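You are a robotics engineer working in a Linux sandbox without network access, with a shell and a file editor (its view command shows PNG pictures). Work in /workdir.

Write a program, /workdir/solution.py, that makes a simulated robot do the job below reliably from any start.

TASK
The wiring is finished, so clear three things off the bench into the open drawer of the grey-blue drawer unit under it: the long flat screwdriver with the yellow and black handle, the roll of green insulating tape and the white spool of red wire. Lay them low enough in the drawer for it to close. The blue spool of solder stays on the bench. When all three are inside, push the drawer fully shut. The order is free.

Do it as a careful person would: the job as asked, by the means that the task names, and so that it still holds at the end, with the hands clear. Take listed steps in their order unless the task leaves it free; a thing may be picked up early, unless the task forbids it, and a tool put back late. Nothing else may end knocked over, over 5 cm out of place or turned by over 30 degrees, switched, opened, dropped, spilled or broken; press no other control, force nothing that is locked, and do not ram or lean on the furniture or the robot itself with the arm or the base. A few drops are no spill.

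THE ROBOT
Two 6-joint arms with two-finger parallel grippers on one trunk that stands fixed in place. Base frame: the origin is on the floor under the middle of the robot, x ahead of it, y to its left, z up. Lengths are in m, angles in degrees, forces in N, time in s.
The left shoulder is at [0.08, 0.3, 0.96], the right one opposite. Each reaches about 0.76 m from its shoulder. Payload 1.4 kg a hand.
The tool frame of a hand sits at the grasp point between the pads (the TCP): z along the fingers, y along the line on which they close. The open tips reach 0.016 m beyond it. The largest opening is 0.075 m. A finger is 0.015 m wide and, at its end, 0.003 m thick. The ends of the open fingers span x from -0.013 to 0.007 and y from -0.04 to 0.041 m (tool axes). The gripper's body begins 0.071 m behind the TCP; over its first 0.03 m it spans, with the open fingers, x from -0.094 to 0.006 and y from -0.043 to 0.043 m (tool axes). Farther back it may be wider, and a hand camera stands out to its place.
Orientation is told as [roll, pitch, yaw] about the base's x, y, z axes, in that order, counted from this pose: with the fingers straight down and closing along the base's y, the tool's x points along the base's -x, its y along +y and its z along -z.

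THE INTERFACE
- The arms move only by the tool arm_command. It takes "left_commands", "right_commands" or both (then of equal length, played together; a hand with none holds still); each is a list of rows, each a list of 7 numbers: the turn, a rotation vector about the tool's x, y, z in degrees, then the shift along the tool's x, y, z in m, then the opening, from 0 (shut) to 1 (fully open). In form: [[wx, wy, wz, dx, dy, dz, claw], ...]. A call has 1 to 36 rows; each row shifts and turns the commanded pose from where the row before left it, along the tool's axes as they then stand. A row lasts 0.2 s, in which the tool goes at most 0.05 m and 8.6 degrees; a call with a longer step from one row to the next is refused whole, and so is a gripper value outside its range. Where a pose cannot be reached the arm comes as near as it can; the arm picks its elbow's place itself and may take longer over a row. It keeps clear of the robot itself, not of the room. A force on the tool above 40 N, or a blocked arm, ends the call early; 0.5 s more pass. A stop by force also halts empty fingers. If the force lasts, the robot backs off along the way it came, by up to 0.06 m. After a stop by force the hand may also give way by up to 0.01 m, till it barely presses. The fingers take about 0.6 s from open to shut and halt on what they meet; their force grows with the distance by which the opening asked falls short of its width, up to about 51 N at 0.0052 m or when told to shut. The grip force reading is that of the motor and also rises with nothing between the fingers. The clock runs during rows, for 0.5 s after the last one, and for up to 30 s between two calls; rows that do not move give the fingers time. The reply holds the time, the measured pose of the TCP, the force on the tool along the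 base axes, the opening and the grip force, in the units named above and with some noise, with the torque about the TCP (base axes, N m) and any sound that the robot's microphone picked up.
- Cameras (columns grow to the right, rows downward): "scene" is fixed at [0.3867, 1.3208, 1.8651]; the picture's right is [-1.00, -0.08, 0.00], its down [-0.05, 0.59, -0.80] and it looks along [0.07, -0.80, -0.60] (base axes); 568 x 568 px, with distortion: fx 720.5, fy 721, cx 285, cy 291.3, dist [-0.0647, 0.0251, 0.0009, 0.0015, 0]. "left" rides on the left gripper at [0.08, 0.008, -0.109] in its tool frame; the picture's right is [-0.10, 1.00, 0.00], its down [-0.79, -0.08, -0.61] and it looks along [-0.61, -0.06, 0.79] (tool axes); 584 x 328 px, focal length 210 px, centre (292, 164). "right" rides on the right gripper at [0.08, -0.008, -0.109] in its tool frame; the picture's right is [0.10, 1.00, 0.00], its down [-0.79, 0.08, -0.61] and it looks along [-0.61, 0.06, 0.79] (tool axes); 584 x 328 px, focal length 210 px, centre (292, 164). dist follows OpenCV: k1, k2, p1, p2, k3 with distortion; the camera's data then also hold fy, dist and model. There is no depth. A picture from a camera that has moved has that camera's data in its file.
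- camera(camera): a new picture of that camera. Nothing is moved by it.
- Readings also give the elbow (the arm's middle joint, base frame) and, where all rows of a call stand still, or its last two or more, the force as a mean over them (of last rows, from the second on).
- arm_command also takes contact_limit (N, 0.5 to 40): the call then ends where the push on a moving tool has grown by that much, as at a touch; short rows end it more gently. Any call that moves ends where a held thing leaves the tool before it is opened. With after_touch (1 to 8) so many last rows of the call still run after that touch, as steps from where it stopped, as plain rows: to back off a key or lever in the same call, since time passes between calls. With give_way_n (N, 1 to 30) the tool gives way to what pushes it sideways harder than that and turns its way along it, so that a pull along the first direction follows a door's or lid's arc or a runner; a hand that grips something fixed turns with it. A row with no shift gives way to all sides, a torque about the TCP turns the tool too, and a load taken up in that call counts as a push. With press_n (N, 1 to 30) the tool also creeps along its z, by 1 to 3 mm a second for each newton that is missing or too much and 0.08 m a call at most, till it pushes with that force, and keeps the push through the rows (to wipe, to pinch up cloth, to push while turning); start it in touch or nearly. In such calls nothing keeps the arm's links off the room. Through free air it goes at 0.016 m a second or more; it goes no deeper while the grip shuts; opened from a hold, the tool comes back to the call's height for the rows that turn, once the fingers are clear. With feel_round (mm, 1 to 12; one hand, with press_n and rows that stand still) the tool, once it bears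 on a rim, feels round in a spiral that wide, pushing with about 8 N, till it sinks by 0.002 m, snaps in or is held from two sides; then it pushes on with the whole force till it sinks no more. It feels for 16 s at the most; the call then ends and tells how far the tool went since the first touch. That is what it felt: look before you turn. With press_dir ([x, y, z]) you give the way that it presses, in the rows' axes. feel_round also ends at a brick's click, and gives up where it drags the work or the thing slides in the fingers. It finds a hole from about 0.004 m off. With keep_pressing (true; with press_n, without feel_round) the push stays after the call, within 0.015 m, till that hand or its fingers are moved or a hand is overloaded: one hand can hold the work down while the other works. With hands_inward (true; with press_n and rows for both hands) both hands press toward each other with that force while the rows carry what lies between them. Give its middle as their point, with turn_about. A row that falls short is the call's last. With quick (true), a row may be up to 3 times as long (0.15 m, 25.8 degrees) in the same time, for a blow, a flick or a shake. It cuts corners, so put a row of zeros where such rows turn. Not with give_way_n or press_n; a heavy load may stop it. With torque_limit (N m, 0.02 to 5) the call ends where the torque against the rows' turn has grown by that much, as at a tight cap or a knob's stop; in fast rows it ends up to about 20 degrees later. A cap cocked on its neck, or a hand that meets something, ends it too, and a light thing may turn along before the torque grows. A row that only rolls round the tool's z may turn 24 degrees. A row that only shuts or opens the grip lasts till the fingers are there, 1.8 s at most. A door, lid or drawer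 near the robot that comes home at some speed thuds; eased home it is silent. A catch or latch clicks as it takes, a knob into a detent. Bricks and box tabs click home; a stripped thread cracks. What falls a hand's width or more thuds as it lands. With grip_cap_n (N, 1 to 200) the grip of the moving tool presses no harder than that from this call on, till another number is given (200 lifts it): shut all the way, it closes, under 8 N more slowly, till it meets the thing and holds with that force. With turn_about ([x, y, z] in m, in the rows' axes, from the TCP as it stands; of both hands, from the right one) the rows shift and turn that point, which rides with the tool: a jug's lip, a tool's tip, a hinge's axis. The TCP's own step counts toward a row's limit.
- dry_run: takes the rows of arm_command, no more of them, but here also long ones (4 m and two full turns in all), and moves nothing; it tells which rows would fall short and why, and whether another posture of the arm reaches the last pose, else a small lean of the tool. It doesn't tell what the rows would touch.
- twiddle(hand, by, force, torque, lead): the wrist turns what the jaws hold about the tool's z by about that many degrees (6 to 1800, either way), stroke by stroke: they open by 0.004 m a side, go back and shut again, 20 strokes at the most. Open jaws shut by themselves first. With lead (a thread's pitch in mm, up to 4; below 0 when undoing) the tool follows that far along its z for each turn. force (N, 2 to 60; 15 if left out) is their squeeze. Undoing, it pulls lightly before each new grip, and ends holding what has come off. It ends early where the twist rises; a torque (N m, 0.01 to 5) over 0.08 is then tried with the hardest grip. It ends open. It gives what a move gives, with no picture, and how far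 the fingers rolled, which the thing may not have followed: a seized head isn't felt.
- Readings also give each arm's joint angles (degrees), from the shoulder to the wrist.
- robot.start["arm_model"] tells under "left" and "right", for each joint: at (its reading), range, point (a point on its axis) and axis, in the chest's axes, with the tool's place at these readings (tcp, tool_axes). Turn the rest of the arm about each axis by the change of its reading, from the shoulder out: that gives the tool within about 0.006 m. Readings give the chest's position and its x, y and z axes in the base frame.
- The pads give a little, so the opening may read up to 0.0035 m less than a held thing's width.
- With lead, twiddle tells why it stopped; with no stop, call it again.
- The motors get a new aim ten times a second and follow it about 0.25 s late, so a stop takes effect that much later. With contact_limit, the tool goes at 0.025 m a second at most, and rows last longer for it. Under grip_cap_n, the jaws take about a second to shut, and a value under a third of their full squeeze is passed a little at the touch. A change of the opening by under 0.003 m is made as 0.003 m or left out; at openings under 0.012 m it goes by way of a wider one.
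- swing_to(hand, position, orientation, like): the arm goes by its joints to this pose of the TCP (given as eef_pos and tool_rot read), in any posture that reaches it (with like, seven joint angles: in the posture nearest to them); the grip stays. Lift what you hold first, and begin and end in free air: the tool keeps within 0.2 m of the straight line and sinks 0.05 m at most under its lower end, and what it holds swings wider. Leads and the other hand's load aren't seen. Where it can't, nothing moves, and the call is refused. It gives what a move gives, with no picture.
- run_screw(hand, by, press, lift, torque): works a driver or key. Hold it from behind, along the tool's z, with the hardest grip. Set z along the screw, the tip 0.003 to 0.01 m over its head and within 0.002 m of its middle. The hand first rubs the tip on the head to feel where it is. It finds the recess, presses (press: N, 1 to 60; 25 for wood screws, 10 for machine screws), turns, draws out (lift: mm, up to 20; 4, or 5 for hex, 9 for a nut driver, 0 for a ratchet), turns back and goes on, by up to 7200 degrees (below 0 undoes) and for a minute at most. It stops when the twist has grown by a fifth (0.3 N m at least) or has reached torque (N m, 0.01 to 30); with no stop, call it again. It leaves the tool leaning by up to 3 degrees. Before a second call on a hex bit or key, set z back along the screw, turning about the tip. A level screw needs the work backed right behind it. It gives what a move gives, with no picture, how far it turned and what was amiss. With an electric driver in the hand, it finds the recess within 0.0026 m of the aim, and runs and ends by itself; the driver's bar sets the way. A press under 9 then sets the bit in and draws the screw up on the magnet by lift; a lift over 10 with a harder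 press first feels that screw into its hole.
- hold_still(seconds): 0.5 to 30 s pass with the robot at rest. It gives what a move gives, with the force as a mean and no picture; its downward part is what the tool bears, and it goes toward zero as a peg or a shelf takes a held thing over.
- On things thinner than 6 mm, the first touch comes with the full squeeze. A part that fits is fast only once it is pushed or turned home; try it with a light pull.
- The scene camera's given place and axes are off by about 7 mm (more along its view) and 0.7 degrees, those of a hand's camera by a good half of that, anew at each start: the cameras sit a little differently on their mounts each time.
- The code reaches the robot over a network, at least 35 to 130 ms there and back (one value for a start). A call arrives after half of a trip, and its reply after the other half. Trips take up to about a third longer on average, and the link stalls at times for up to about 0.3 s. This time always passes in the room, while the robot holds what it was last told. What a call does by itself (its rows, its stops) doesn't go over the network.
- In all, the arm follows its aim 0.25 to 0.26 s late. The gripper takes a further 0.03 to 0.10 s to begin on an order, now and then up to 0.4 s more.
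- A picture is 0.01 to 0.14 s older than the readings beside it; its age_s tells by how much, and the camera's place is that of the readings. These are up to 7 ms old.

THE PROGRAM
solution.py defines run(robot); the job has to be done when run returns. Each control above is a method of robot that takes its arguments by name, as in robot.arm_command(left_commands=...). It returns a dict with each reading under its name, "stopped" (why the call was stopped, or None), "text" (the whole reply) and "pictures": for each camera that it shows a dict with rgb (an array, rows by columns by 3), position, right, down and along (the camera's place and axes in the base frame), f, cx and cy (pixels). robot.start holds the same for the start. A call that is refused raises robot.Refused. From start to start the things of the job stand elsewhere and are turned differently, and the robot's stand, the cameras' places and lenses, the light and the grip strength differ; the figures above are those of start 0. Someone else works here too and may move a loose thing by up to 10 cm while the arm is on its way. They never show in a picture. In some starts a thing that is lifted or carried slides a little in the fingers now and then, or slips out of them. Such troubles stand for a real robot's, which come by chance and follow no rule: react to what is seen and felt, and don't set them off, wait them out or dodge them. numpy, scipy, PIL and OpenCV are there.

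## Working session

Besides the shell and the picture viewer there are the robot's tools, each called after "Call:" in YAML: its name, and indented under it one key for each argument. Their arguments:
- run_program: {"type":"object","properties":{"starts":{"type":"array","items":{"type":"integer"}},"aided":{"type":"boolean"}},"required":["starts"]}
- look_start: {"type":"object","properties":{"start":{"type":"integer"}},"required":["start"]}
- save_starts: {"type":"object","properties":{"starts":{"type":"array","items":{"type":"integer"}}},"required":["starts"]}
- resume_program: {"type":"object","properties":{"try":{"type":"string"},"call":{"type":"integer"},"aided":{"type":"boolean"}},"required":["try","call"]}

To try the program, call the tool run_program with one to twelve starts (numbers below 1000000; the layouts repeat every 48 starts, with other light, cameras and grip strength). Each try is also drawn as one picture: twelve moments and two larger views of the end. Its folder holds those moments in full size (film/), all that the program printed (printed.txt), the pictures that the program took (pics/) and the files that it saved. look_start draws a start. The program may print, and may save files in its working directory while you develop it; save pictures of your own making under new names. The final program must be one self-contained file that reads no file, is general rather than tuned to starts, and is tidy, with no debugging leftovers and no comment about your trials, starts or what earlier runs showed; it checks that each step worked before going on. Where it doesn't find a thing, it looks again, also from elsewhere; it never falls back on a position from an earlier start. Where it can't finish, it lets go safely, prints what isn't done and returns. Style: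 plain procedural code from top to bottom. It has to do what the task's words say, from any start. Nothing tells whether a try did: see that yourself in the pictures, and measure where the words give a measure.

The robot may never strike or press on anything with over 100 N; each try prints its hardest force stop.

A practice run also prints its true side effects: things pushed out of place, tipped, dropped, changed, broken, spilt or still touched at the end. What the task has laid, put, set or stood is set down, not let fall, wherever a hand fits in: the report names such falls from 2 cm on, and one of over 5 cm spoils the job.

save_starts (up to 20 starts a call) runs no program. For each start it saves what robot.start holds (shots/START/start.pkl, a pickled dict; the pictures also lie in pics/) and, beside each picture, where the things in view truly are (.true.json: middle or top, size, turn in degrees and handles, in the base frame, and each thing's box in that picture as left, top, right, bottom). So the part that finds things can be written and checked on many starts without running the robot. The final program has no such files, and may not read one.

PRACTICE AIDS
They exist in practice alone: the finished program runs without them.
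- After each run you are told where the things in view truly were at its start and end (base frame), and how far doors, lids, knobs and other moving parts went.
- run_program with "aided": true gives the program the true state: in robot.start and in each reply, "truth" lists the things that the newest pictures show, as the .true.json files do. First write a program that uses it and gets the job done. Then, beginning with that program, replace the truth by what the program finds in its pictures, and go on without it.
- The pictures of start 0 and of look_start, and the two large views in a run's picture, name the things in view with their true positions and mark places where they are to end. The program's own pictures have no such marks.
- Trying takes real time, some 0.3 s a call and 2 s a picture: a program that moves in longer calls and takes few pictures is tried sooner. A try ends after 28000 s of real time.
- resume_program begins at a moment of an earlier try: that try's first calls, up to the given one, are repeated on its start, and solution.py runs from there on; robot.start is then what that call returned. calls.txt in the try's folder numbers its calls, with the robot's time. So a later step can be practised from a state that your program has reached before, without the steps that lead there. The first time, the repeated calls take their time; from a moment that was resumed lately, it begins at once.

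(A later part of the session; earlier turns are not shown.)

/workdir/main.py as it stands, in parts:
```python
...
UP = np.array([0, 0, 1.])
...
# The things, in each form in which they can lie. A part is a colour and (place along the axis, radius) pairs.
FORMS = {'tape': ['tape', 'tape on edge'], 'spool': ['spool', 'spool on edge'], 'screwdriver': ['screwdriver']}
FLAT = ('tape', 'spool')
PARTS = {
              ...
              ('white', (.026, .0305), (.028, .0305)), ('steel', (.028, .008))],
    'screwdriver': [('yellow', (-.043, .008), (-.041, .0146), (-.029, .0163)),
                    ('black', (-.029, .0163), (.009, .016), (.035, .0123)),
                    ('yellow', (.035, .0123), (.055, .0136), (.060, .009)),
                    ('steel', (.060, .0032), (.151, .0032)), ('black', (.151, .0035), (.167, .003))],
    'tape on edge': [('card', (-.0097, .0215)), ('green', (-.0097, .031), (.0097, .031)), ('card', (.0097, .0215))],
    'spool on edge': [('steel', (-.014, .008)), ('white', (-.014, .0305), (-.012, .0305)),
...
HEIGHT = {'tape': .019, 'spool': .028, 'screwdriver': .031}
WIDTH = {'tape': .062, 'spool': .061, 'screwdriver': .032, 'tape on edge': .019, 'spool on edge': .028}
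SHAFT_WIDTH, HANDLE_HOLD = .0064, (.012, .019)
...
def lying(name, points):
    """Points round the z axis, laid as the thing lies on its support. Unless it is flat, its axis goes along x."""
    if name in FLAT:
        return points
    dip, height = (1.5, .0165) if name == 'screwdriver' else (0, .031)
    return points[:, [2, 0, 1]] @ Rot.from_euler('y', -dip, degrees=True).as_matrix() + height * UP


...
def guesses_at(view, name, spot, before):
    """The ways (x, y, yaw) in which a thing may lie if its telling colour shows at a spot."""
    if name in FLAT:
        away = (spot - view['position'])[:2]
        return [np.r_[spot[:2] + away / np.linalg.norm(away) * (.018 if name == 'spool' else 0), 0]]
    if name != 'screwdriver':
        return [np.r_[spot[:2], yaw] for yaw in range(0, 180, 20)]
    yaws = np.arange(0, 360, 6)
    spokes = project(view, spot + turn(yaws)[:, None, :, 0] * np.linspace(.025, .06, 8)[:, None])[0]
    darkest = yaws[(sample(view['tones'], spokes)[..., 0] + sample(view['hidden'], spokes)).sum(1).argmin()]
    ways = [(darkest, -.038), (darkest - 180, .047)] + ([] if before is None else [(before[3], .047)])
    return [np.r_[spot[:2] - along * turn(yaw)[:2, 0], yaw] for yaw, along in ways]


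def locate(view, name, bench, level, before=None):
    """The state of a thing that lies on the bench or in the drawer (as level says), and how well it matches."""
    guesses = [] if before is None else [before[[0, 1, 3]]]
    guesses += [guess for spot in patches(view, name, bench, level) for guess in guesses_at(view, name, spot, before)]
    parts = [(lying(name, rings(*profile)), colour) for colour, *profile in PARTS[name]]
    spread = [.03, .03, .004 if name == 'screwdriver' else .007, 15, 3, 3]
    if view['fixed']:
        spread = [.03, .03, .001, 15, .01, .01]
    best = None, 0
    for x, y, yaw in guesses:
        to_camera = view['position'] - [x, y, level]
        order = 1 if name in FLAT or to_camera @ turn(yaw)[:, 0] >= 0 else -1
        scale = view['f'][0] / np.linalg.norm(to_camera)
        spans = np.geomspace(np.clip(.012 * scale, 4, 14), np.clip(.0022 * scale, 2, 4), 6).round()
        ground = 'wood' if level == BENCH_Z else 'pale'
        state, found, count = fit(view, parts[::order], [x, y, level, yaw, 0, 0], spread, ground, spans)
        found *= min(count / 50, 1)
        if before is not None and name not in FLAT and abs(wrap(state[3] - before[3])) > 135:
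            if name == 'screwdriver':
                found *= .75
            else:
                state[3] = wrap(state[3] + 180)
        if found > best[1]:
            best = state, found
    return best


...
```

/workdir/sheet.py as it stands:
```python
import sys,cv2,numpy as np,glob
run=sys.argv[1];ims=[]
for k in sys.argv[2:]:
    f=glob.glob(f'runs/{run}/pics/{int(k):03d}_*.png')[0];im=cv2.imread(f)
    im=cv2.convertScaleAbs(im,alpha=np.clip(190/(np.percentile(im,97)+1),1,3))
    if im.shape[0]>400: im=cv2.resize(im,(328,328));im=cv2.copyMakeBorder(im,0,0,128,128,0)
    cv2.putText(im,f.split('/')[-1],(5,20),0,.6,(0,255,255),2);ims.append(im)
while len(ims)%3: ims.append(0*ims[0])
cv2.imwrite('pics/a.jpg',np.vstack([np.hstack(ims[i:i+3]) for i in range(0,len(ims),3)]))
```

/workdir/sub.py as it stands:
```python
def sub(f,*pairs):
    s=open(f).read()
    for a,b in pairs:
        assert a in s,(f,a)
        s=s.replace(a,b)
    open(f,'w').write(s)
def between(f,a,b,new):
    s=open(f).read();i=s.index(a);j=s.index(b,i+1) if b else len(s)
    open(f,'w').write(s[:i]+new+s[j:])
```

Call:
run_program:
  starts: [528,529,534,536,539,541,543,546,551,560,570,575]

```text
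start 528: the program ran to its end; ended at 267 s after 165 calls; force stops 0; side effects: none; picture: runs/034_start528/film.png
truly, at the start (base frame, m): flat screwdriver middle [0.577, 0.1, 0.865], turned -115.0 degrees; second drawer inside top [0.548, -0.02, 0.503], turned -90.0 degrees; insulating tape middle [0.621, 0.314, 0.859], turned 124.0 degrees; spool of red wire middle [0.627, -0.232, 0.864], turned -46.0 degrees; second drawer middle [0.491, -0.02, 0.511], slid to 0.25 (shut 0.0, open 0.395); new brass piezo disc middle [0.805, 0.22, 0.85], turned -90.0 degrees
truly, at the end (base frame, m): flat screwdriver middle [0.728, 0.019, 0.518], turned 52.0 degrees; spool of red wire middle [0.684, -0.118, 0.517], turned 27.0 degrees; second drawer middle [0.741, -0.02, 0.511], slid to -0.0 (shut 0.0, open 0.395)
truly, parts that move: second drawer slides from 0 (shut) to 395 (open) mm: 250 at the start, -0 to 250 on the way, -0 at the end; top drawer slides from 0 (shut) to 395 (open) mm: 0 at the start, 0 to 0 on the way, 0 at the end; third drawer slides from 0 (shut) to 395 (open) mm: 0 at the start, 0 to 0 on the way, 0 at the end; bottom drawer slides from 0 (shut) to 395 (open) mm: 0 at the start, 0 to 0 on the way, 0 at the end

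start 529: the program ran to its end; ended at 231 s after 156 calls; force stops 0; side effects: none; picture: runs/034_start529/film.png
truly, at the start (base frame, m): flat screwdriver middle [0.566, 0.452, 0.865], turned 137.0 degrees; second drawer inside top [0.508, 0.338, 0.503], turned -45.0 degrees; insulating tape middle [0.419, 0.578, 0.859], turned 174.0 degrees; spool of red wire middle [0.78, 0.383, 0.864], turned -32.0 degrees; second drawer middle [0.468, 0.298, 0.511], slid to 0.25 (shut 0.0, open 0.395); new brass piezo disc middle [0.52, 0.689, 0.85], turned -45.0 degrees; small jack plug middle [0.383, 0.972, 0.855], turned -52.0 degrees; mini usb plug middle [0.331, 1.02, 0.854], turned 29.0 degrees; usb plug middle [0.253, 1.06, 0.854], turned 97.0 degrees; brass tip cleaner middle [0.626, 0.612, 0.859], turned -45.0 degrees; tip cleaner tray middle [0.626, 0.612, 0.854], turned -45.0 degrees
truly, at the end (base frame, m): flat screwdriver middle [0.604, 0.482, 0.518], turned 107.0 degrees; spool of red wire middle [0.661, 0.355, 0.517], turned -79.0 degrees; second drawer middle [0.644, 0.475, 0.511], slid to -0.0 (shut 0.0, open 0.395); new brass piezo disc middle [0.52, 0.689, 0.85], turned -45.0 degrees
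truly, parts that move: second drawer slides from 0 (shut) to 395 (open) mm: 250 at the start, 0 to 250 on the way, -0 at the end; top drawer slides from 0 (shut) to 395 (open) mm: 0 at the start, 0 to 0 on the way, 0 at the end; amplifier gain knob turns from 0 (shut) to 270 (open) degrees: 0 at the start, 0 to 0 on the way, 0 at the end; third drawer slides from 0 (shut) to 395 (open) mm: 0 at the start, 0 to 0 on the way, 0 at the end; bottom drawer slides from 0 (shut) to 395 (open) mm: 0 at the start, 0 to 0 on the way, 0 at the end; glue gun trigger turns from 0 (shut) to 24 (open) degrees: -0 at the start, -0 to -0 on the way, -0 at the end; fume fan switch turns from -12 (shut) to 12 (open) degrees: -12 at the start, -12 to -12 on the way, -12 at the end

start 534: the program ran to its end; ended at 187 s after 121 calls; force stops 0; side effects: none; picture: runs/034_start534/film.png
truly, at the start (base frame, m): flat screwdriver middle [0.536, 0.499, 0.865], turned -37.0 degrees; second drawer inside top [0.472, 0.303, 0.503], turned -45.0 degrees; insulating tape middle [0.35, 0.595, 0.859], turned -59.0 degrees; spool of red wire middle [0.654, 0.337, 0.864], turned -27.0 degrees; second drawer middle [0.432, 0.263, 0.511], slid to 0.25 (shut 0.0, open 0.395); new brass piezo disc middle [0.484, 0.654, 0.85], turned -45.0 degrees; small jack plug middle [0.348, 0.937, 0.855], turned -52.0 degrees; mini usb plug middle [0.295, 0.984, 0.854], turned 29.0 degrees; brass tip cleaner middle [0.59, 0.576, 0.859], turned -45.0 degrees; tip cleaner tray middle [0.59, 0.576, 0.854], turned -45.0 degrees; soldering iron cord middle [0.539, 0.875, 0.856]; small clear bag middle [0.278, 1.061, 0.85], its own corners [[0.222, 1.071, 0.85], [0.291, 1.005,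 0.85], [0.334, 1.05, 0.85], [0.265, 1.116, 0.85]], 100% lying open
truly, at the end (base frame, m): flat screwdriver middle [0.612, 0.399, 0.518], turned -12.0 degrees; insulating tape middle [0.509, 0.474, 0.512], turned -153.0 degrees; spool of red wire middle [0.664, 0.32, 0.517], turned -87.0 degrees; second drawer middle [0.609, 0.439, 0.511], slid to -0.0 (shut 0.0, open 0.395); new brass piezo disc middle [0.484, 0.654, 0.85], turned -45.0 degrees; brass tip cleaner middle [0.59, 0.576, 0.859], turned -45.0 degrees; tip cleaner tray middle [0.59, 0.576, 0.854], turned -45.0 degrees; small jack plug middle [0.348, 0.937, 0.855], turned -52.0 degrees
truly, parts that move: second drawer slides from 0 (shut) to 395 (open) mm: 250 at the start, -0 to 250.1 on the way, -0 at the end; top drawer slides from 0 (shut) to 395 (open) mm: 0 at the start, 0 to 0 on the way, 0 at the end; amplifier gain knob turns from 0 (shut) to 270 (open) degrees: 0 at the start, 0 to 0 on the way, 0 at the end; third drawer slides from 0 (shut) to 395 (open) mm: 0 at the start, 0 to 0 on the way, 0 at the end; bottom drawer slides from 0 (shut) to 395 (open) mm: 0 at the start, 0 to 0 on the way, 0 at the end; glue gun trigger turns from 0 (shut) to 24 (open) degrees: -0 at the start, -0 to -0 on the way, -0 at the end; amplifier power key slides from 0 (shut) to 1 (open) mm: -0 at the start, -0 to -0 on the way, -0 at the end

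start 536: the program ran to its end; ended at 234 s after 148 calls; force stops 0; side effects: none; picture: runs/034_start536/film.png
truly, at the start (base frame, m): flat screwdriver middle [0.677, 0.026, 0.865], turned -41.0 degrees; second drawer inside top [0.548, -0.07, 0.503], turned -90.0 degrees; insulating tape middle [0.768, 0.291, 0.859], turned 136.0 degrees; spool of red wire middle [0.599, -0.17, 0.864], turned -136.0 degrees; second drawer middle [0.491, -0.07, 0.511], slid to 0.25 (shut 0.0, open 0.395); new brass piezo disc middle [0.805, 0.17, 0.85], turned -90.0 degrees
truly, at the end (base frame, m): flat screwdriver middle [0.723, -0.114, 0.518], turned -72.0 degrees; spool of red wire middle [0.673, -0.177, 0.517], turned -53.0 degrees; second drawer middle [0.741, -0.07, 0.511], slid to -0.0 (shut 0.0, open 0.395)
truly, parts that move: second drawer slides from 0 (shut) to 395 (open) mm: 250 at the start, -0 to 250 on the way, -0 at the end; glue gun trigger turns from 0 (shut) to 24 (open) degrees: -0 at the start, -0 to -0 on the way, -0 at the end; top drawer slides from 0 (shut) to 395 (open) mm: 0 at the start, 0 to 0 on the way, 0 at the end; third drawer slides from 0 (shut) to 395 (open) mm: 0 at the start, 0 to 0 on the way, 0 at the end; bottom drawer slides from 0 (shut) to 395 (open) mm: 0 at the start, 0 to 0 on the way, 0 at the end; amplifier gain knob turns from 0 (shut) to 270 (open) degrees: 0 at the start, 0 to 0 on the way, 0 at the end

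start 539: the program ran to its end; ended at 207 s after 129 calls; force stops 0; side effects: none; picture: runs/034_start539/film.png
truly, at the start (base frame, m): flat screwdriver middle [0.618, 0.048, 0.865], turned -19.0 degrees; second drawer inside top [0.548, -0.02, 0.503], turned -90.0 degrees; insulating tape middle [0.616, 0.366, 0.859], turned -98.0 degrees; spool of red wire middle [0.633, -0.262, 0.864], turned -57.0 degrees; second drawer middle [0.491, -0.02, 0.511], slid to 0.25 (shut 0.0, open 0.395); new brass piezo disc middle [0.805, 0.22, 0.85], turned -90.0 degrees
truly, at the end (base frame, m): flat screwdriver middle [0.733, -0.063, 0.518], turned -71.0 degrees; spool of red wire middle [0.678, -0.126, 0.517], turned 21.0 degrees; second drawer middle [0.741, -0.02, 0.511], slid to -0.0 (shut 0.0, open 0.395)
truly, parts that move: second drawer slides from 0 (shut) to 395 (open) mm: 250 at the start, -0 to 250 on the way, -0 at the end; top drawer slides from 0 (shut) to 395 (open) mm: 0 at the start, 0 to 0 on the way, 0 at the end; third drawer slides from 0 (shut) to 395 (open) mm: 0 at the start, 0 to 0 on the way, 0 at the end; bottom drawer slides from 0 (shut) to 395 (open) mm: 0 at the start, 0 to 0 on the way, 0 at the end; glue gun trigger turns from 0 (shut) to 24 (open) degrees: -0 at the start, -0 to -0 on the way, -0 at the end

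start 541: the program ran to its end; ended at 246 s after 158 calls; force stops 0; side effects: none; picture: runs/034_start541/film.png
truly, at the start (base frame, m): flat screwdriver middle [0.642, -0.026, 0.865], turned -50.0 degrees; second drawer inside top [0.548, -0.02, 0.503], turned -90.0 degrees; insulating tape middle [0.729, 0.324, 0.859], turned 121.0 degrees; spool of red wire middle [0.621, -0.3, 0.864], turned 45.0 degrees; second drawer middle [0.491, -0.02, 0.511], slid to 0.25 (shut 0.0, open 0.395); new brass piezo disc middle [0.805, 0.22, 0.85], turned -90.0 degrees
truly, at the end (base frame, m): flat screwdriver middle [0.717, 0.028, 0.518], turned -94.0 degrees; insulating tape middle [0.633, 0.059, 0.512], turned 123.0 degrees; spool of red wire middle [0.67, -0.122, 0.517], turned 132.0 degrees; second drawer middle [0.741, -0.02, 0.511], slid to -0.0 (shut 0.0, open 0.395)
truly, parts that move: second drawer slides from 0 (shut) to 395 (open) mm: 250 at the start, 0 to 250 on the way, -0 at the end; glue gun trigger turns from 0 (shut) to 24 (open) degrees: -0 at the start, -0 to -0 on the way, -0 at the end; top drawer slides from 0 (shut) to 395 (open) mm: 0 at the start, 0 to 0 on the way, 0 at the end; third drawer slides from 0 (shut) to 395 (open) mm: 0 at the start, 0 to 0 on the way, 0 at the end; bottom drawer slides from 0 (shut) to 395 (open) mm: 0 at the start, 0 to 0 on the way, 0 at the end; amplifier gain knob turns from 0 (shut) to 270 (open) degrees: 0 at the start, 0 to 0 on the way, 0 at the end

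start 543: the program ran to its end; ended at 235 s after 147 calls; force stops 2, the hardest at 40 N; side effects: flat screwdriver was dropped, not set down; picture: runs/034_start543/film.png
truly, at the start (base frame, m): flat screwdriver middle [0.521, -0.118, 0.865], turned -92.0 degrees; second drawer inside top [0.479, -0.013, 0.503], turned -135.0 degrees; insulating tape middle [0.717, 0.055, 0.859], turned -25.0 degrees; spool of red wire middle [0.502, -0.317, 0.864], turned 106.0 degrees; second drawer middle [0.439, 0.027, 0.511], slid to 0.25 (shut 0.0, open 0.395); hot glue gun middle [0.661, -0.397, 0.865], turned 126.0 degrees; glue gun trigger middle [0.653, -0.394, 0.865], turned to -0.0 degrees (shut 0.0, open 24.0); spool of solder middle [0.721, -0.24, 0.864], turned -135.0 degrees; glue gun cord middle [0.7, -0.509, 0.857]; top drawer middle [0.616, -0.149, 0.616], slid to 0.0 (shut 0.0, open 0.395); brass tip cleaner middle [0.753, -0.131, 0.859], turned -135.0 degrees; tip cleaner tray middle [0.753, -0.131, 0.854], turned -135.0 degrees; fume fan switch middle [0.685, -0.593, 0.864], turned to -12.0 degrees (shut -12.0, open 12.0); used carbon filter middle [0.733, -0.578, 0.954]; test amplifier middle [0.838, -0.343, 0.873], turned -135.0 degrees
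truly, at the end (base frame, m): flat screwdriver middle [0.516, -0.084, 0.549], turned 112.0 degrees; insulating tape middle [0.612, -0.019, 0.512], turned 42.0 degrees; second drawer middle [0.598, -0.131, 0.511], slid to 0.026 (shut 0.0, open 0.395)
truly, parts that move: second drawer slides from 0 (shut) to 395 (open) mm: 250 at the start, 25.9 to 250.3 on the way, 26 at the end; glue gun trigger turns from 0 (shut) to 24 (open) degrees: -0 at the start, -0 to -0 on the way, -0 at the end; top drawer slides from 0 (shut) to 395 (open) mm: 0 at the start, 0 to 0 on the way, -0 at the end; fume fan switch turns from -12 (shut) to 12 (open) degrees: -12 at the start, -12 to -12 on the way, -12 at the end; amplifier gain knob turns from 0 (shut) to 270 (open) degrees: 0 at the start, 0 to 0 on the way, 0 at the end; third drawer slides from 0 (shut) to 395 (open) mm: 0 at the start, 0 to 0 on the way, 0 at the end; bottom drawer slides from 0 (shut) to 395 (open) mm: 0 at the start, 0 to 0 on the way, 0 at the end
Not done: all three things are in the drawer, but it did not shut fully.

start 546: the program ran to its end; ended at 279 s after 173 calls; force stops 0; side effects: none; picture: runs/034_start546/film.png
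truly, at the start (base frame, m): flat screwdriver middle [0.704, 0.014, 0.865], turned 105.0 degrees; second drawer inside top [0.548, -0.07, 0.503], turned -90.0 degrees; insulating tape middle [0.63, 0.262, 0.859], turned 178.0 degrees; spool of red wire middle [0.626, -0.246, 0.864], turned -130.0 degrees; second drawer middle [0.491, -0.07, 0.511], slid to 0.25 (shut 0.0, open 0.395); new brass piezo disc middle [0.805, 0.17, 0.85], turned -90.0 degrees
truly, at the end (base frame, m): insulating tape middle [0.678, 0.031, 0.512], turned 82.0 degrees; second drawer middle [0.741, -0.07, 0.511], slid to -0.0 (shut 0.0, open 0.395)
truly, parts that move: second drawer slides from 0 (shut) to 395 (open) mm: 250 at the start, -0 to 250 on the way, -0 at the end; top drawer slides from 0 (shut) to 395 (open) mm: 0 at the start, 0 to 0 on the way, 0 at the end; third drawer slides from 0 (shut) to 395 (open) mm: 0 at the start, 0 to 0 on the way, 0 at the end; bottom drawer slides from 0 (shut) to 395 (open) mm: 0 at the start, 0 to 0 on the way, 0 at the end; glue gun trigger turns from 0 (shut) to 24 (open) degrees: -0 at the start, -0 to -0 on the way, -0 at the end; amplifier power key slides from 0 (shut) to 1 (open) mm: -0 at the start, -0 to -0 on the way, -0 at the end; amplifier gain knob turns from 0 (shut) to 270 (open) degrees: 0 at the start, 0 to 0 on the way, 0 at the end

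start 551: the program ran to its end; ended at 325 s after 170 calls; force stops 0; side effects: none; picture: runs/034_start551/film.png
truly, at the start (base frame, m): flat screwdriver middle [0.64, 0.023, 0.865], turned -82.0 degrees; second drawer inside top [0.548, -0.12, 0.503], turned -90.0 degrees; insulating tape middle [0.653, 0.223, 0.859], turned 100.0 degrees; spool of red wire middle [0.664, -0.234, 0.864], turned -100.0 degrees; second drawer middle [0.491, -0.12, 0.511], slid to 0.25 (shut 0.0, open 0.395); new brass piezo disc middle [0.805, 0.12, 0.85], turned -90.0 degrees
truly, at the end (base frame, m): flat screwdriver middle [0.735, -0.07, 0.518], turned -91.0 degrees; insulating tape middle [0.643, -0.054, 0.512], turned 2.0 degrees; spool of red wire middle [0.673, -0.225, 0.517], turned -19.0 degrees; second drawer middle [0.741, -0.12, 0.511], slid to -0.0 (shut 0.0, open 0.395)
truly, parts that move: second drawer slides from 0 (shut) to 395 (open) mm: 250 at the start, -0 to 250.1 on the way, -0 at the end; top drawer slides from 0 (shut) to 395 (open) mm: 0 at the start, 0 to 0 on the way, 0 at the end; glue gun trigger turns from 0 (shut) to 24 (open) degrees: -0 at the start, -0 to -0 on the way, -0 at the end; amplifier power key slides from 0 (shut) to 1 (open) mm: -0 at the start, -0 to -0 on the way, -0 at the end; third drawer slides from 0 (shut) to 395 (open) mm: 0 at the start, 0 to 0 on the way, 0 at the end; amplifier gain knob turns from 0 (shut) to 270 (open) degrees: 0 at the start, 0 to 0 on the way, 0 at the end; bottom drawer slides from 0 (shut) to 395 (open) mm: 0 at the start, 0 to 0 on the way, 0 at the end

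start 560: the program ran to its end; ended at 330 s after 191 calls; force stops 0; side effects: none; picture: runs/034_start560/film.png
truly, at the start (base frame, m): flat screwdriver middle [0.696, -0.066, 0.865], turned -68.0 degrees; second drawer inside top [0.598, -0.07, 0.503], turned -90.0 degrees; insulating tape middle [0.714, 0.116, 0.859], turned -23.0 degrees; spool of red wire middle [0.748, -0.312, 0.864], turned -121.0 degrees; second drawer middle [0.541, -0.07, 0.511], slid to 0.25 (shut 0.0, open 0.395)
truly, at the end (base frame, m): flat screwdriver middle [0.801, -0.038, 0.513], turned 58.0 degrees; second drawer middle [0.791, -0.07, 0.511], slid to -0.0 (shut 0.0, open 0.395)
truly, parts that move: second drawer slides from 0 (shut) to 395 (open) mm: 250 at the start, 0 to 250.1 on the way, -0 at the end; top drawer slides from 0 (shut) to 395 (open) mm: 0 at the start, 0 to 0 on the way, 0 at the end; amplifier gain knob turns from 0 (shut) to 270 (open) degrees: 0 at the start, 0 to 0 on the way, 0 at the end; glue gun trigger turns from 0 (shut) to 24 (open) degrees: -0 at the start, -0 to -0 on the way, -0 at the end; third drawer slides from 0 (shut) to 395 (open) mm: 0 at the start, 0 to 0 on the way, 0 at the end; bottom drawer slides from 0 (shut) to 395 (open) mm: 0 at the start, 0 to 0 on the way, 0 at the end; fume fan switch turns from -12 (shut) to 12 (open) degrees: -12 at the start, -12 to -12 on the way, -12 at the end

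start 570: the program ran to its end; ended at 194 s after 122 calls; force stops 0; side effects: none; picture: runs/034_start570/film.png
truly, at the start (base frame, m): flat screwdriver middle [0.467, 0.497, 0.865], turned -84.0 degrees; second drawer inside top [0.472, 0.373, 0.503], turned -45.0 degrees; insulating tape middle [0.341, 0.626, 0.859], turned 165.0 degrees; spool of red wire middle [0.6, 0.246, 0.864], turned 114.0 degrees; second drawer middle [0.432, 0.333, 0.511], slid to 0.25 (shut 0.0, open 0.395); new brass piezo disc middle [0.484, 0.725, 0.85], turned -45.0 degrees; brass tip cleaner middle [0.59, 0.647, 0.859], turned -45.0 degrees; tip cleaner tray middle [0.59, 0.647, 0.854], turned -45.0 degrees; small jack plug middle [0.348, 1.007, 0.855], turned -52.0 degrees; mini usb plug middle [0.295, 1.055, 0.854], turned 29.0 degrees
truly, at the end (base frame, m): flat screwdriver middle [0.569, 0.526, 0.518], turned 113.0 degrees; spool of red wire middle [0.625, 0.391, 0.517], turned 62.0 degrees; second drawer middle [0.609, 0.51, 0.511], slid to -0.0 (shut 0.0, open 0.395); new brass piezo disc middle [0.484, 0.725, 0.85], turned -45.0 degrees; brass tip cleaner middle [0.59, 0.647, 0.859], turned -45.0 degrees; tip cleaner tray middle [0.59, 0.647, 0.854], turned -45.0 degrees
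truly, parts that move: second drawer slides from 0 (shut) to 395 (open) mm: 250 at the start, -0 to 250.3 on the way, -0 at the end; glue gun trigger turns from 0 (shut) to 24 (open) degrees: -0 at the start, -0 to -0 on the way, -0 at the end; top drawer slides from 0 (shut) to 395 (open) mm: 0 at the start, 0 to 0 on the way, 0 at the end; third drawer slides from 0 (shut) to 395 (open) mm: 0 at the start, 0 to 0 on the way, 0 at the end; bottom drawer slides from 0 (shut) to 395 (open) mm: 0 at the start, 0 to 0 on the way, 0 at the end; amplifier gain knob turns from 0 (shut) to 270 (open) degrees: 0 at the start, 0 to 0 on the way, 0 at the end; amplifier power key slides from 0 (shut) to 1 (open) mm: -0 at the start, -0 to -0 on the way, -0 at the end

start 575: the program ran to its end; ended at 314 s after 193 calls; force stops 0; side effects: none; picture: runs/034_start575/film.png
truly, at the start (base frame, m): flat screwdriver middle [0.715, 0.095, 0.865], turned -100.0 degrees; second drawer inside top [0.548, 0.03, 0.503], turned -90.0 degrees; insulating tape middle [0.592, 0.263, 0.859], turned 140.0 degrees; spool of red wire middle [0.73, -0.231, 0.864], turned 59.0 degrees; second drawer middle [0.491, 0.03, 0.511], slid to 0.25 (shut 0.0, open 0.395); new brass piezo disc middle [0.805, 0.27, 0.85], turned -90.0 degrees
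truly, at the end (base frame, m): flat screwdriver middle [0.682, 0.008, 0.518], turned -55.0 degrees; insulating tape middle [0.671, 0.138, 0.512], turned 45.0 degrees; spool of red wire middle [0.667, -0.07, 0.517], turned 142.0 degrees; second drawer middle [0.741, 0.03, 0.511], slid to -0.0 (shut 0.0, open 0.395)
truly, parts that move: second drawer slides from 0 (shut) to 395 (open) mm: 250 at the start, 0 to 250 on the way, -0 at the end; top drawer slides from 0 (shut) to 395 (open) mm: 0 at the start, 0 to 0 on the way, 0 at the end; third drawer slides from 0 (shut) to 395 (open) mm: 0 at the start, 0 to 0 on the way, 0 at the end; bottom drawer slides from 0 (shut) to 395 (open) mm: 0 at the start, 0 to 0 on the way, 0 at the end; glue gun trigger turns from 0 (shut) to 24 (open) degrees: -0 at the start, -0 to -0 on the way, -0 at the end; fume fan switch turns from -12 (shut) to 12 (open) degrees: -12 at the start, -12 to -12 on the way, -12 at the end; amplifier gain knob turns from 0 (shut) to 270 (open) degrees: 0 at the start, 0 to 0 on the way, 0 at the end; amplifier power key slides from 0 (shut) to 1 (open) mm: -0 at the start, -0 to -0 on the way, -0 at the end
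```

```bash
cd /workdir && ls runs/034_start543/pics/*.png | sed 's/.*\///; s/.png//' | tr '\n' ' '; echo; awk '{printf "%s:%s%s ", $1, $2, ($4=="camera"?"c":"")}' runs/034_start543/calls.txt
```

```text
000_left 000_right 000_scene 005_left 007_left 011_right 014_right 016_scene 019_right 022_right 024_right 046_right 049_right 053_right 058_right 060_right 062_right 070_right 073_scene 076_left 078_left 082_left 087_left 091_left 095_left 102_left 105_left 108_left 110_left 131_left 133_left 
1:1.2 2:2.6 3:6.0 4:6.1c 5:8.1 6:8.2c 7:11.7 8:14.8 9:14.9c 10:16.9 11:16.9c 12:20.6 13:20.7c 14:30.9 15:31.0c 16:33.2 17:34.0 18:34.0c 19:35.4 20:35.5c 21:37.1 22:39.1 23:43.8 24:47.0 25:48.5 26:49.5 27:50.2 28:51.1 29:51.9 30:52.6 31:53.4 32:54.1 33:54.9 34:55.7 35:56.5 36:57.4 37:59.2 38:59.2c 39:60.4 40:60.5c 41:65.6 42:67.9 43:68.0c 44:70.3 45:71.1 46:71.8 47:71.9c 48:73.4 49:73.4c 50:74.4 51:74.5c 52:76.5 53:78.4 54:81.6 55:83.9 56:85.3 57:85.3c 58:91.8 59:91.9c 60:97.4 61:97.6c 62:100.3 63:100.4c 64:103.0 65:105.7 66:105.8c 67:108.7 68:110.3 69:113.1 70:113.2c 71:116.8 72:121.1 73:121.1c 74:123.0 75:123.7 76:123.8c 77:125.0 78:126.5 79:130.3 80:131.9 81:133.0 82:133.1c 83:140.8 84:140.8c 85:142.9 86:143.6 87:143.9c 88:145.3 89:145.4c 90:147.0 91:149.1 92:152.8 93:156.0 94:157.7 95:158.7 96:159.4 97:160.2 98:161.0 99:161.7 100:162.5 101:163.3 102:164.0 103:164.8 104:165.6 105:166.5 106:168.4 107:168.4c 108:169.8 109:169.9c 110:173.4 111:176.4 112:179.6 113:180.4 114:181.9 115:183.5 116:185.1 117:186.6 118:188.2 119:189.8 120:191.3 121:192.9 122:193.7 123:194.4 124:195.2 125:195.9 126:196.7 127:197.6 128:200.9 129:204.7 130:205.6 131:208.8 132:209.6 133:211.1 134:212.8 135:214.4 136:215.9 137:217.5 138:219.1 139:220.6 140:222.2 141:223.0 142:223.7 143:224.5 144:225.5 145:228.7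 146:231.8 147:235.3 
```

View /workdir/runs/034_start543/film.png

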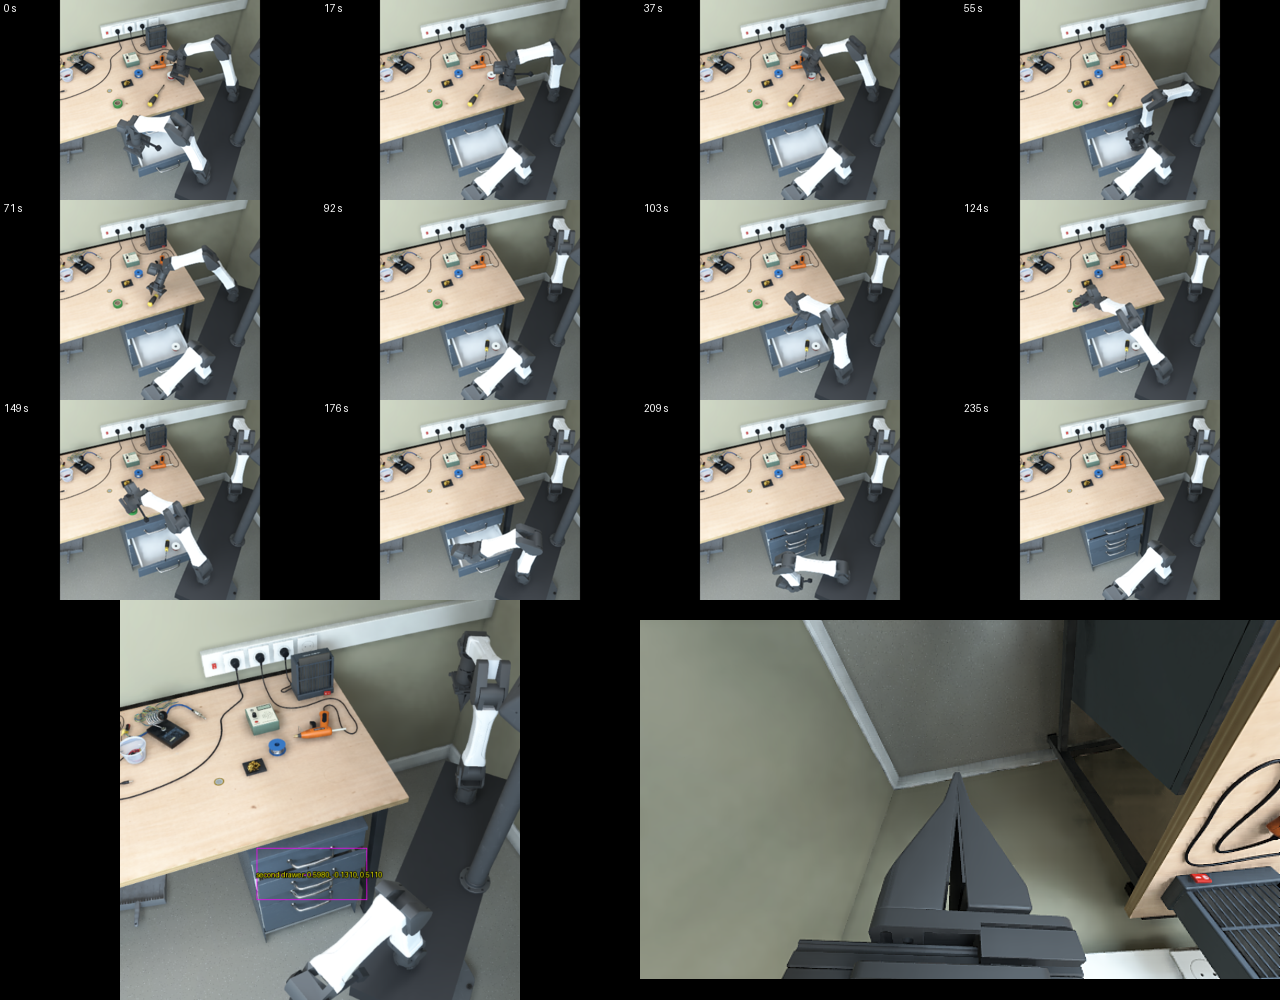

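```bash
cd /workdir && python sheet.py 034_start543 58 60 62 70 73 82 87 131 133
```

```text
(no output)
```

View /workdir/pics/a.jpg

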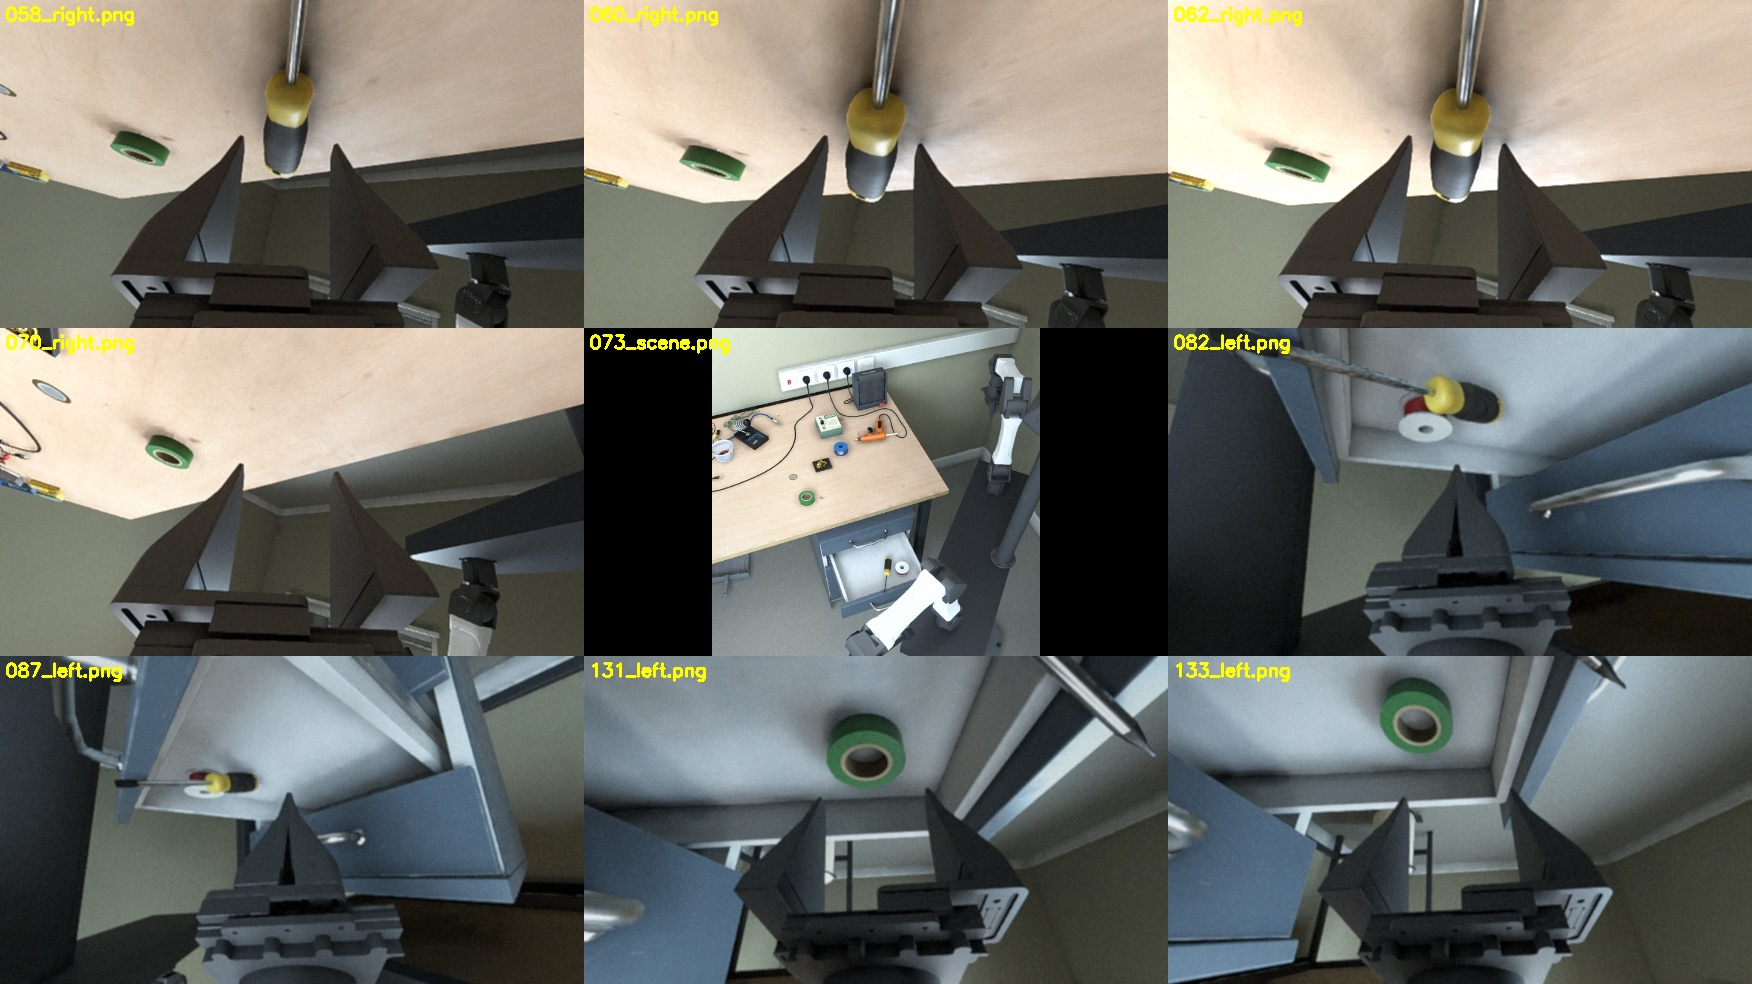

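```bash
cd /workdir && cp main.py main_v3.py && cat > e10.py <<'E'
from sub import *
sub('main.py',
("""FORMS = {'tape': ['tape', 'tape on edge'], 'spool': ['spool', 'spool on edge'], 'screwdriver': ['screwdriver']}
""","""SLOPES = {'screwdriver': 1.5, 'screwdriver propped': 12, 'screwdriver propped high': 22}
FORMS = {'tape': ['tape', 'tape on edge'], 'spool': ['spool', 'spool on edge'], 'screwdriver': list(SLOPES)}
"""),
("""    'screwdriver': [('yellow', (-.043, .008), (-.041, .0146), (-.029, .0163)),
                    ('black', (-.029, .0163), (.009, .016), (.035, .0123)),
                    ('yellow', (.035, .0123), (.055, .0136), (.060, .009)),
                    ('steel', (.060, .0032), (.151, .0032)), ('black', (.151, .0035), (.167, .003))],
""","""    **dict.fromkeys(SLOPES, [('yellow', (-.043, .008), (-.041, .0146), (-.029, .0163)),
                             ('black', (-.029, .0163), (.009, .016), (.035, .0123)),
                             ('yellow', (.035, .0123), (.055, .0136), (.060, .009)),
                             ('steel', (.060, .0032), (.151, .0032)), ('black', (.151, .0035), (.167, .003))]),
"""),
("WIDTH = {'tape': .062, 'spool': .061, 'screwdriver': .032, 'tape on edge': .019, 'spool on edge': .028}",
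 "WIDTH = {'tape': .062, 'spool': .061, 'tape on edge': .019, 'spool on edge': .028, **dict.fromkeys(SLOPES, .032)}"),
("""    dip, height = (1.5, .0165) if name == 'screwdriver' else (0, .031)
    return points[:, [2, 0, 1]] @ Rot.from_euler('y', -dip, degrees=True).as_matrix() + height * UP
""","""    slope = np.radians(SLOPES.get(name, 0))
    height = .0155 + .036 * np.sin(slope) if name in SLOPES else .031
    return points[:, [2, 0, 1]] @ Rot.from_euler('y', slope).as_matrix() + height * UP
"""),
("    if name != 'screwdriver':\n        return [np.r_[spot[:2], yaw]","    if name not in SLOPES:\n        return [np.r_[spot[:2], yaw]"),
(".004 if name == 'screwdriver' else .007",".004 if name in SLOPES else .007"),
("            if name == 'screwdriver':\n                found *= .75","            if name in SLOPES:\n                found *= .75"),
)
E
python e10.py; python - <<'E'
exec(open('dv.py').read())
print('tip, new sign:',[lying(n,np.array([[0,0,.167]])).round(4) for n in SLOPES])
exec(open('main_v3.py').read());print('old',lying('screwdriver',np.array([[0,0,.167],[0,0,-.043]])).round(4))
E
```

```text
tip, new sign: [array([[0.1669, 0.    , 0.0208]]), array([[0.1634, 0.    , 0.0577]]), array([[0.1548, 0.    , 0.0915]])]
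old [[ 0.1669  0.      0.0121]
 [-0.043   0.      0.0176]]
```

```bash
cd /workdir && ls && diff main.py main_v3.py; wc -l main.py main_v3.py solution.py; cmp solution.py main_v3.py
```

```text
act_old.py
after.txt
along0.pkl
along1.pkl
bak1
before.txt
brief.sh
common.py
devlib.py
drop.py
dv.py
e1.py
e10.py
e2.py
e3.py
e4.py
e5.py
e6.py
e7.py
e8.py
e9.py
eq.py
exp.py
fit0.py
flip.pkl
grip0.py
harness.py
k1.py
kin.py
m0.txt
m1.txt
m2.txt
main.py
main_v1.py
main_v2.py
main_v3.py
mc.py
mc2.py
mk.sh
mkdrop.sh
o0.txt
o1.txt
off.py
offs.py
old_main.py
osc.py
p1.py
p2.py
p3.py
p4.py
p5.py
p6.py
p7.py
pick.py
pics
pulls.py
runs
sd.sh
seg.sh
sh2.py
sh3.py
sh4.py
sheet.py
shots
showlog.py
solution.py
st1.py
start0
sub.py
summ.py
t1.py
t2.py
t20.py
t21.py
t22.py
t23.py
t24.py
t25.py
t3.py
t30.py
t31.py
t32.py
t33.py
t34.py
t35.py
t36.py
t37.py
t4.py
t40.py
t41.py
t42.py
t43.py
t44.py
t45.py
t46.py
t5.py
t6.py
t7.py
t8.py
tab.py
tab2.py
tr.sh
46,47c46
< SLOPES = {'screwdriver': 1.5, 'screwdriver propped': 12, 'screwdriver propped high': 22}
< FORMS = {'tape': ['tape', 'tape on edge'], 'spool': ['spool', 'spool on edge'], 'screwdriver': list(SLOPES)}
---
> FORMS = {'tape': ['tape', 'tape on edge'], 'spool': ['spool', 'spool on edge'], 'screwdriver': ['screwdriver']}
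53,56c52,55
<     **dict.fromkeys(SLOPES, [('yellow', (-.043, .008), (-.041, .0146), (-.029, .0163)),
<                              ('black', (-.029, .0163), (.009, .016), (.035, .0123)),
<                              ('yellow', (.035, .0123), (.055, .0136), (.060, .009)),
<                              ('steel', (.060, .0032), (.151, .0032)), ('black', (.151, .0035), (.167, .003))]),
---
>     'screwdriver': [('yellow', (-.043, .008), (-.041, .0146), (-.029, .0163)),
>                     ('black', (-.029, .0163), (.009, .016), (.035, .0123)),
>                     ('yellow', (.035, .0123), (.055, .0136), (.060, .009)),
>                     ('steel', (.060, .0032), (.151, .0032)), ('black', (.151, .0035), (.167, .003))],
62c61
< WIDTH = {'tape': .062, 'spool': .061, 'tape on edge': .019, 'spool on edge': .028, **dict.fromkeys(SLOPES, .032)}
---
> WIDTH = {'tape': .062, 'spool': .061, 'screwdriver': .032, 'tape on edge': .019, 'spool on edge': .028}
165,167c164,165
<     slope = np.radians(SLOPES.get(name, 0))
<     height = .0155 + .036 * np.sin(slope) if name in SLOPES else .031
<     return points[:, [2, 0, 1]] @ Rot.from_euler('y', slope).as_matrix() + height * UP
---
>     dip, height = (1.5, .0165) if name == 'screwdriver' else (0, .031)
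>     return points[:, [2, 0, 1]] @ Rot.from_euler('y', -dip, degrees=True).as_matrix() + height * UP
377c375
<     if name not in SLOPES:
---
>     if name != 'screwdriver':
391c389
<     spread = [.03, .03, .004 if name in SLOPES else .007, 15, 3, 3]
---
>     spread = [.03, .03, .004 if name == 'screwdriver' else .007, 15, 3, 3]
404c402
<             if name in SLOPES:
---
>             if name == 'screwdriver':
  1138 main.py
  1136 main_v3.py
  1136 solution.py
  3410 total
```

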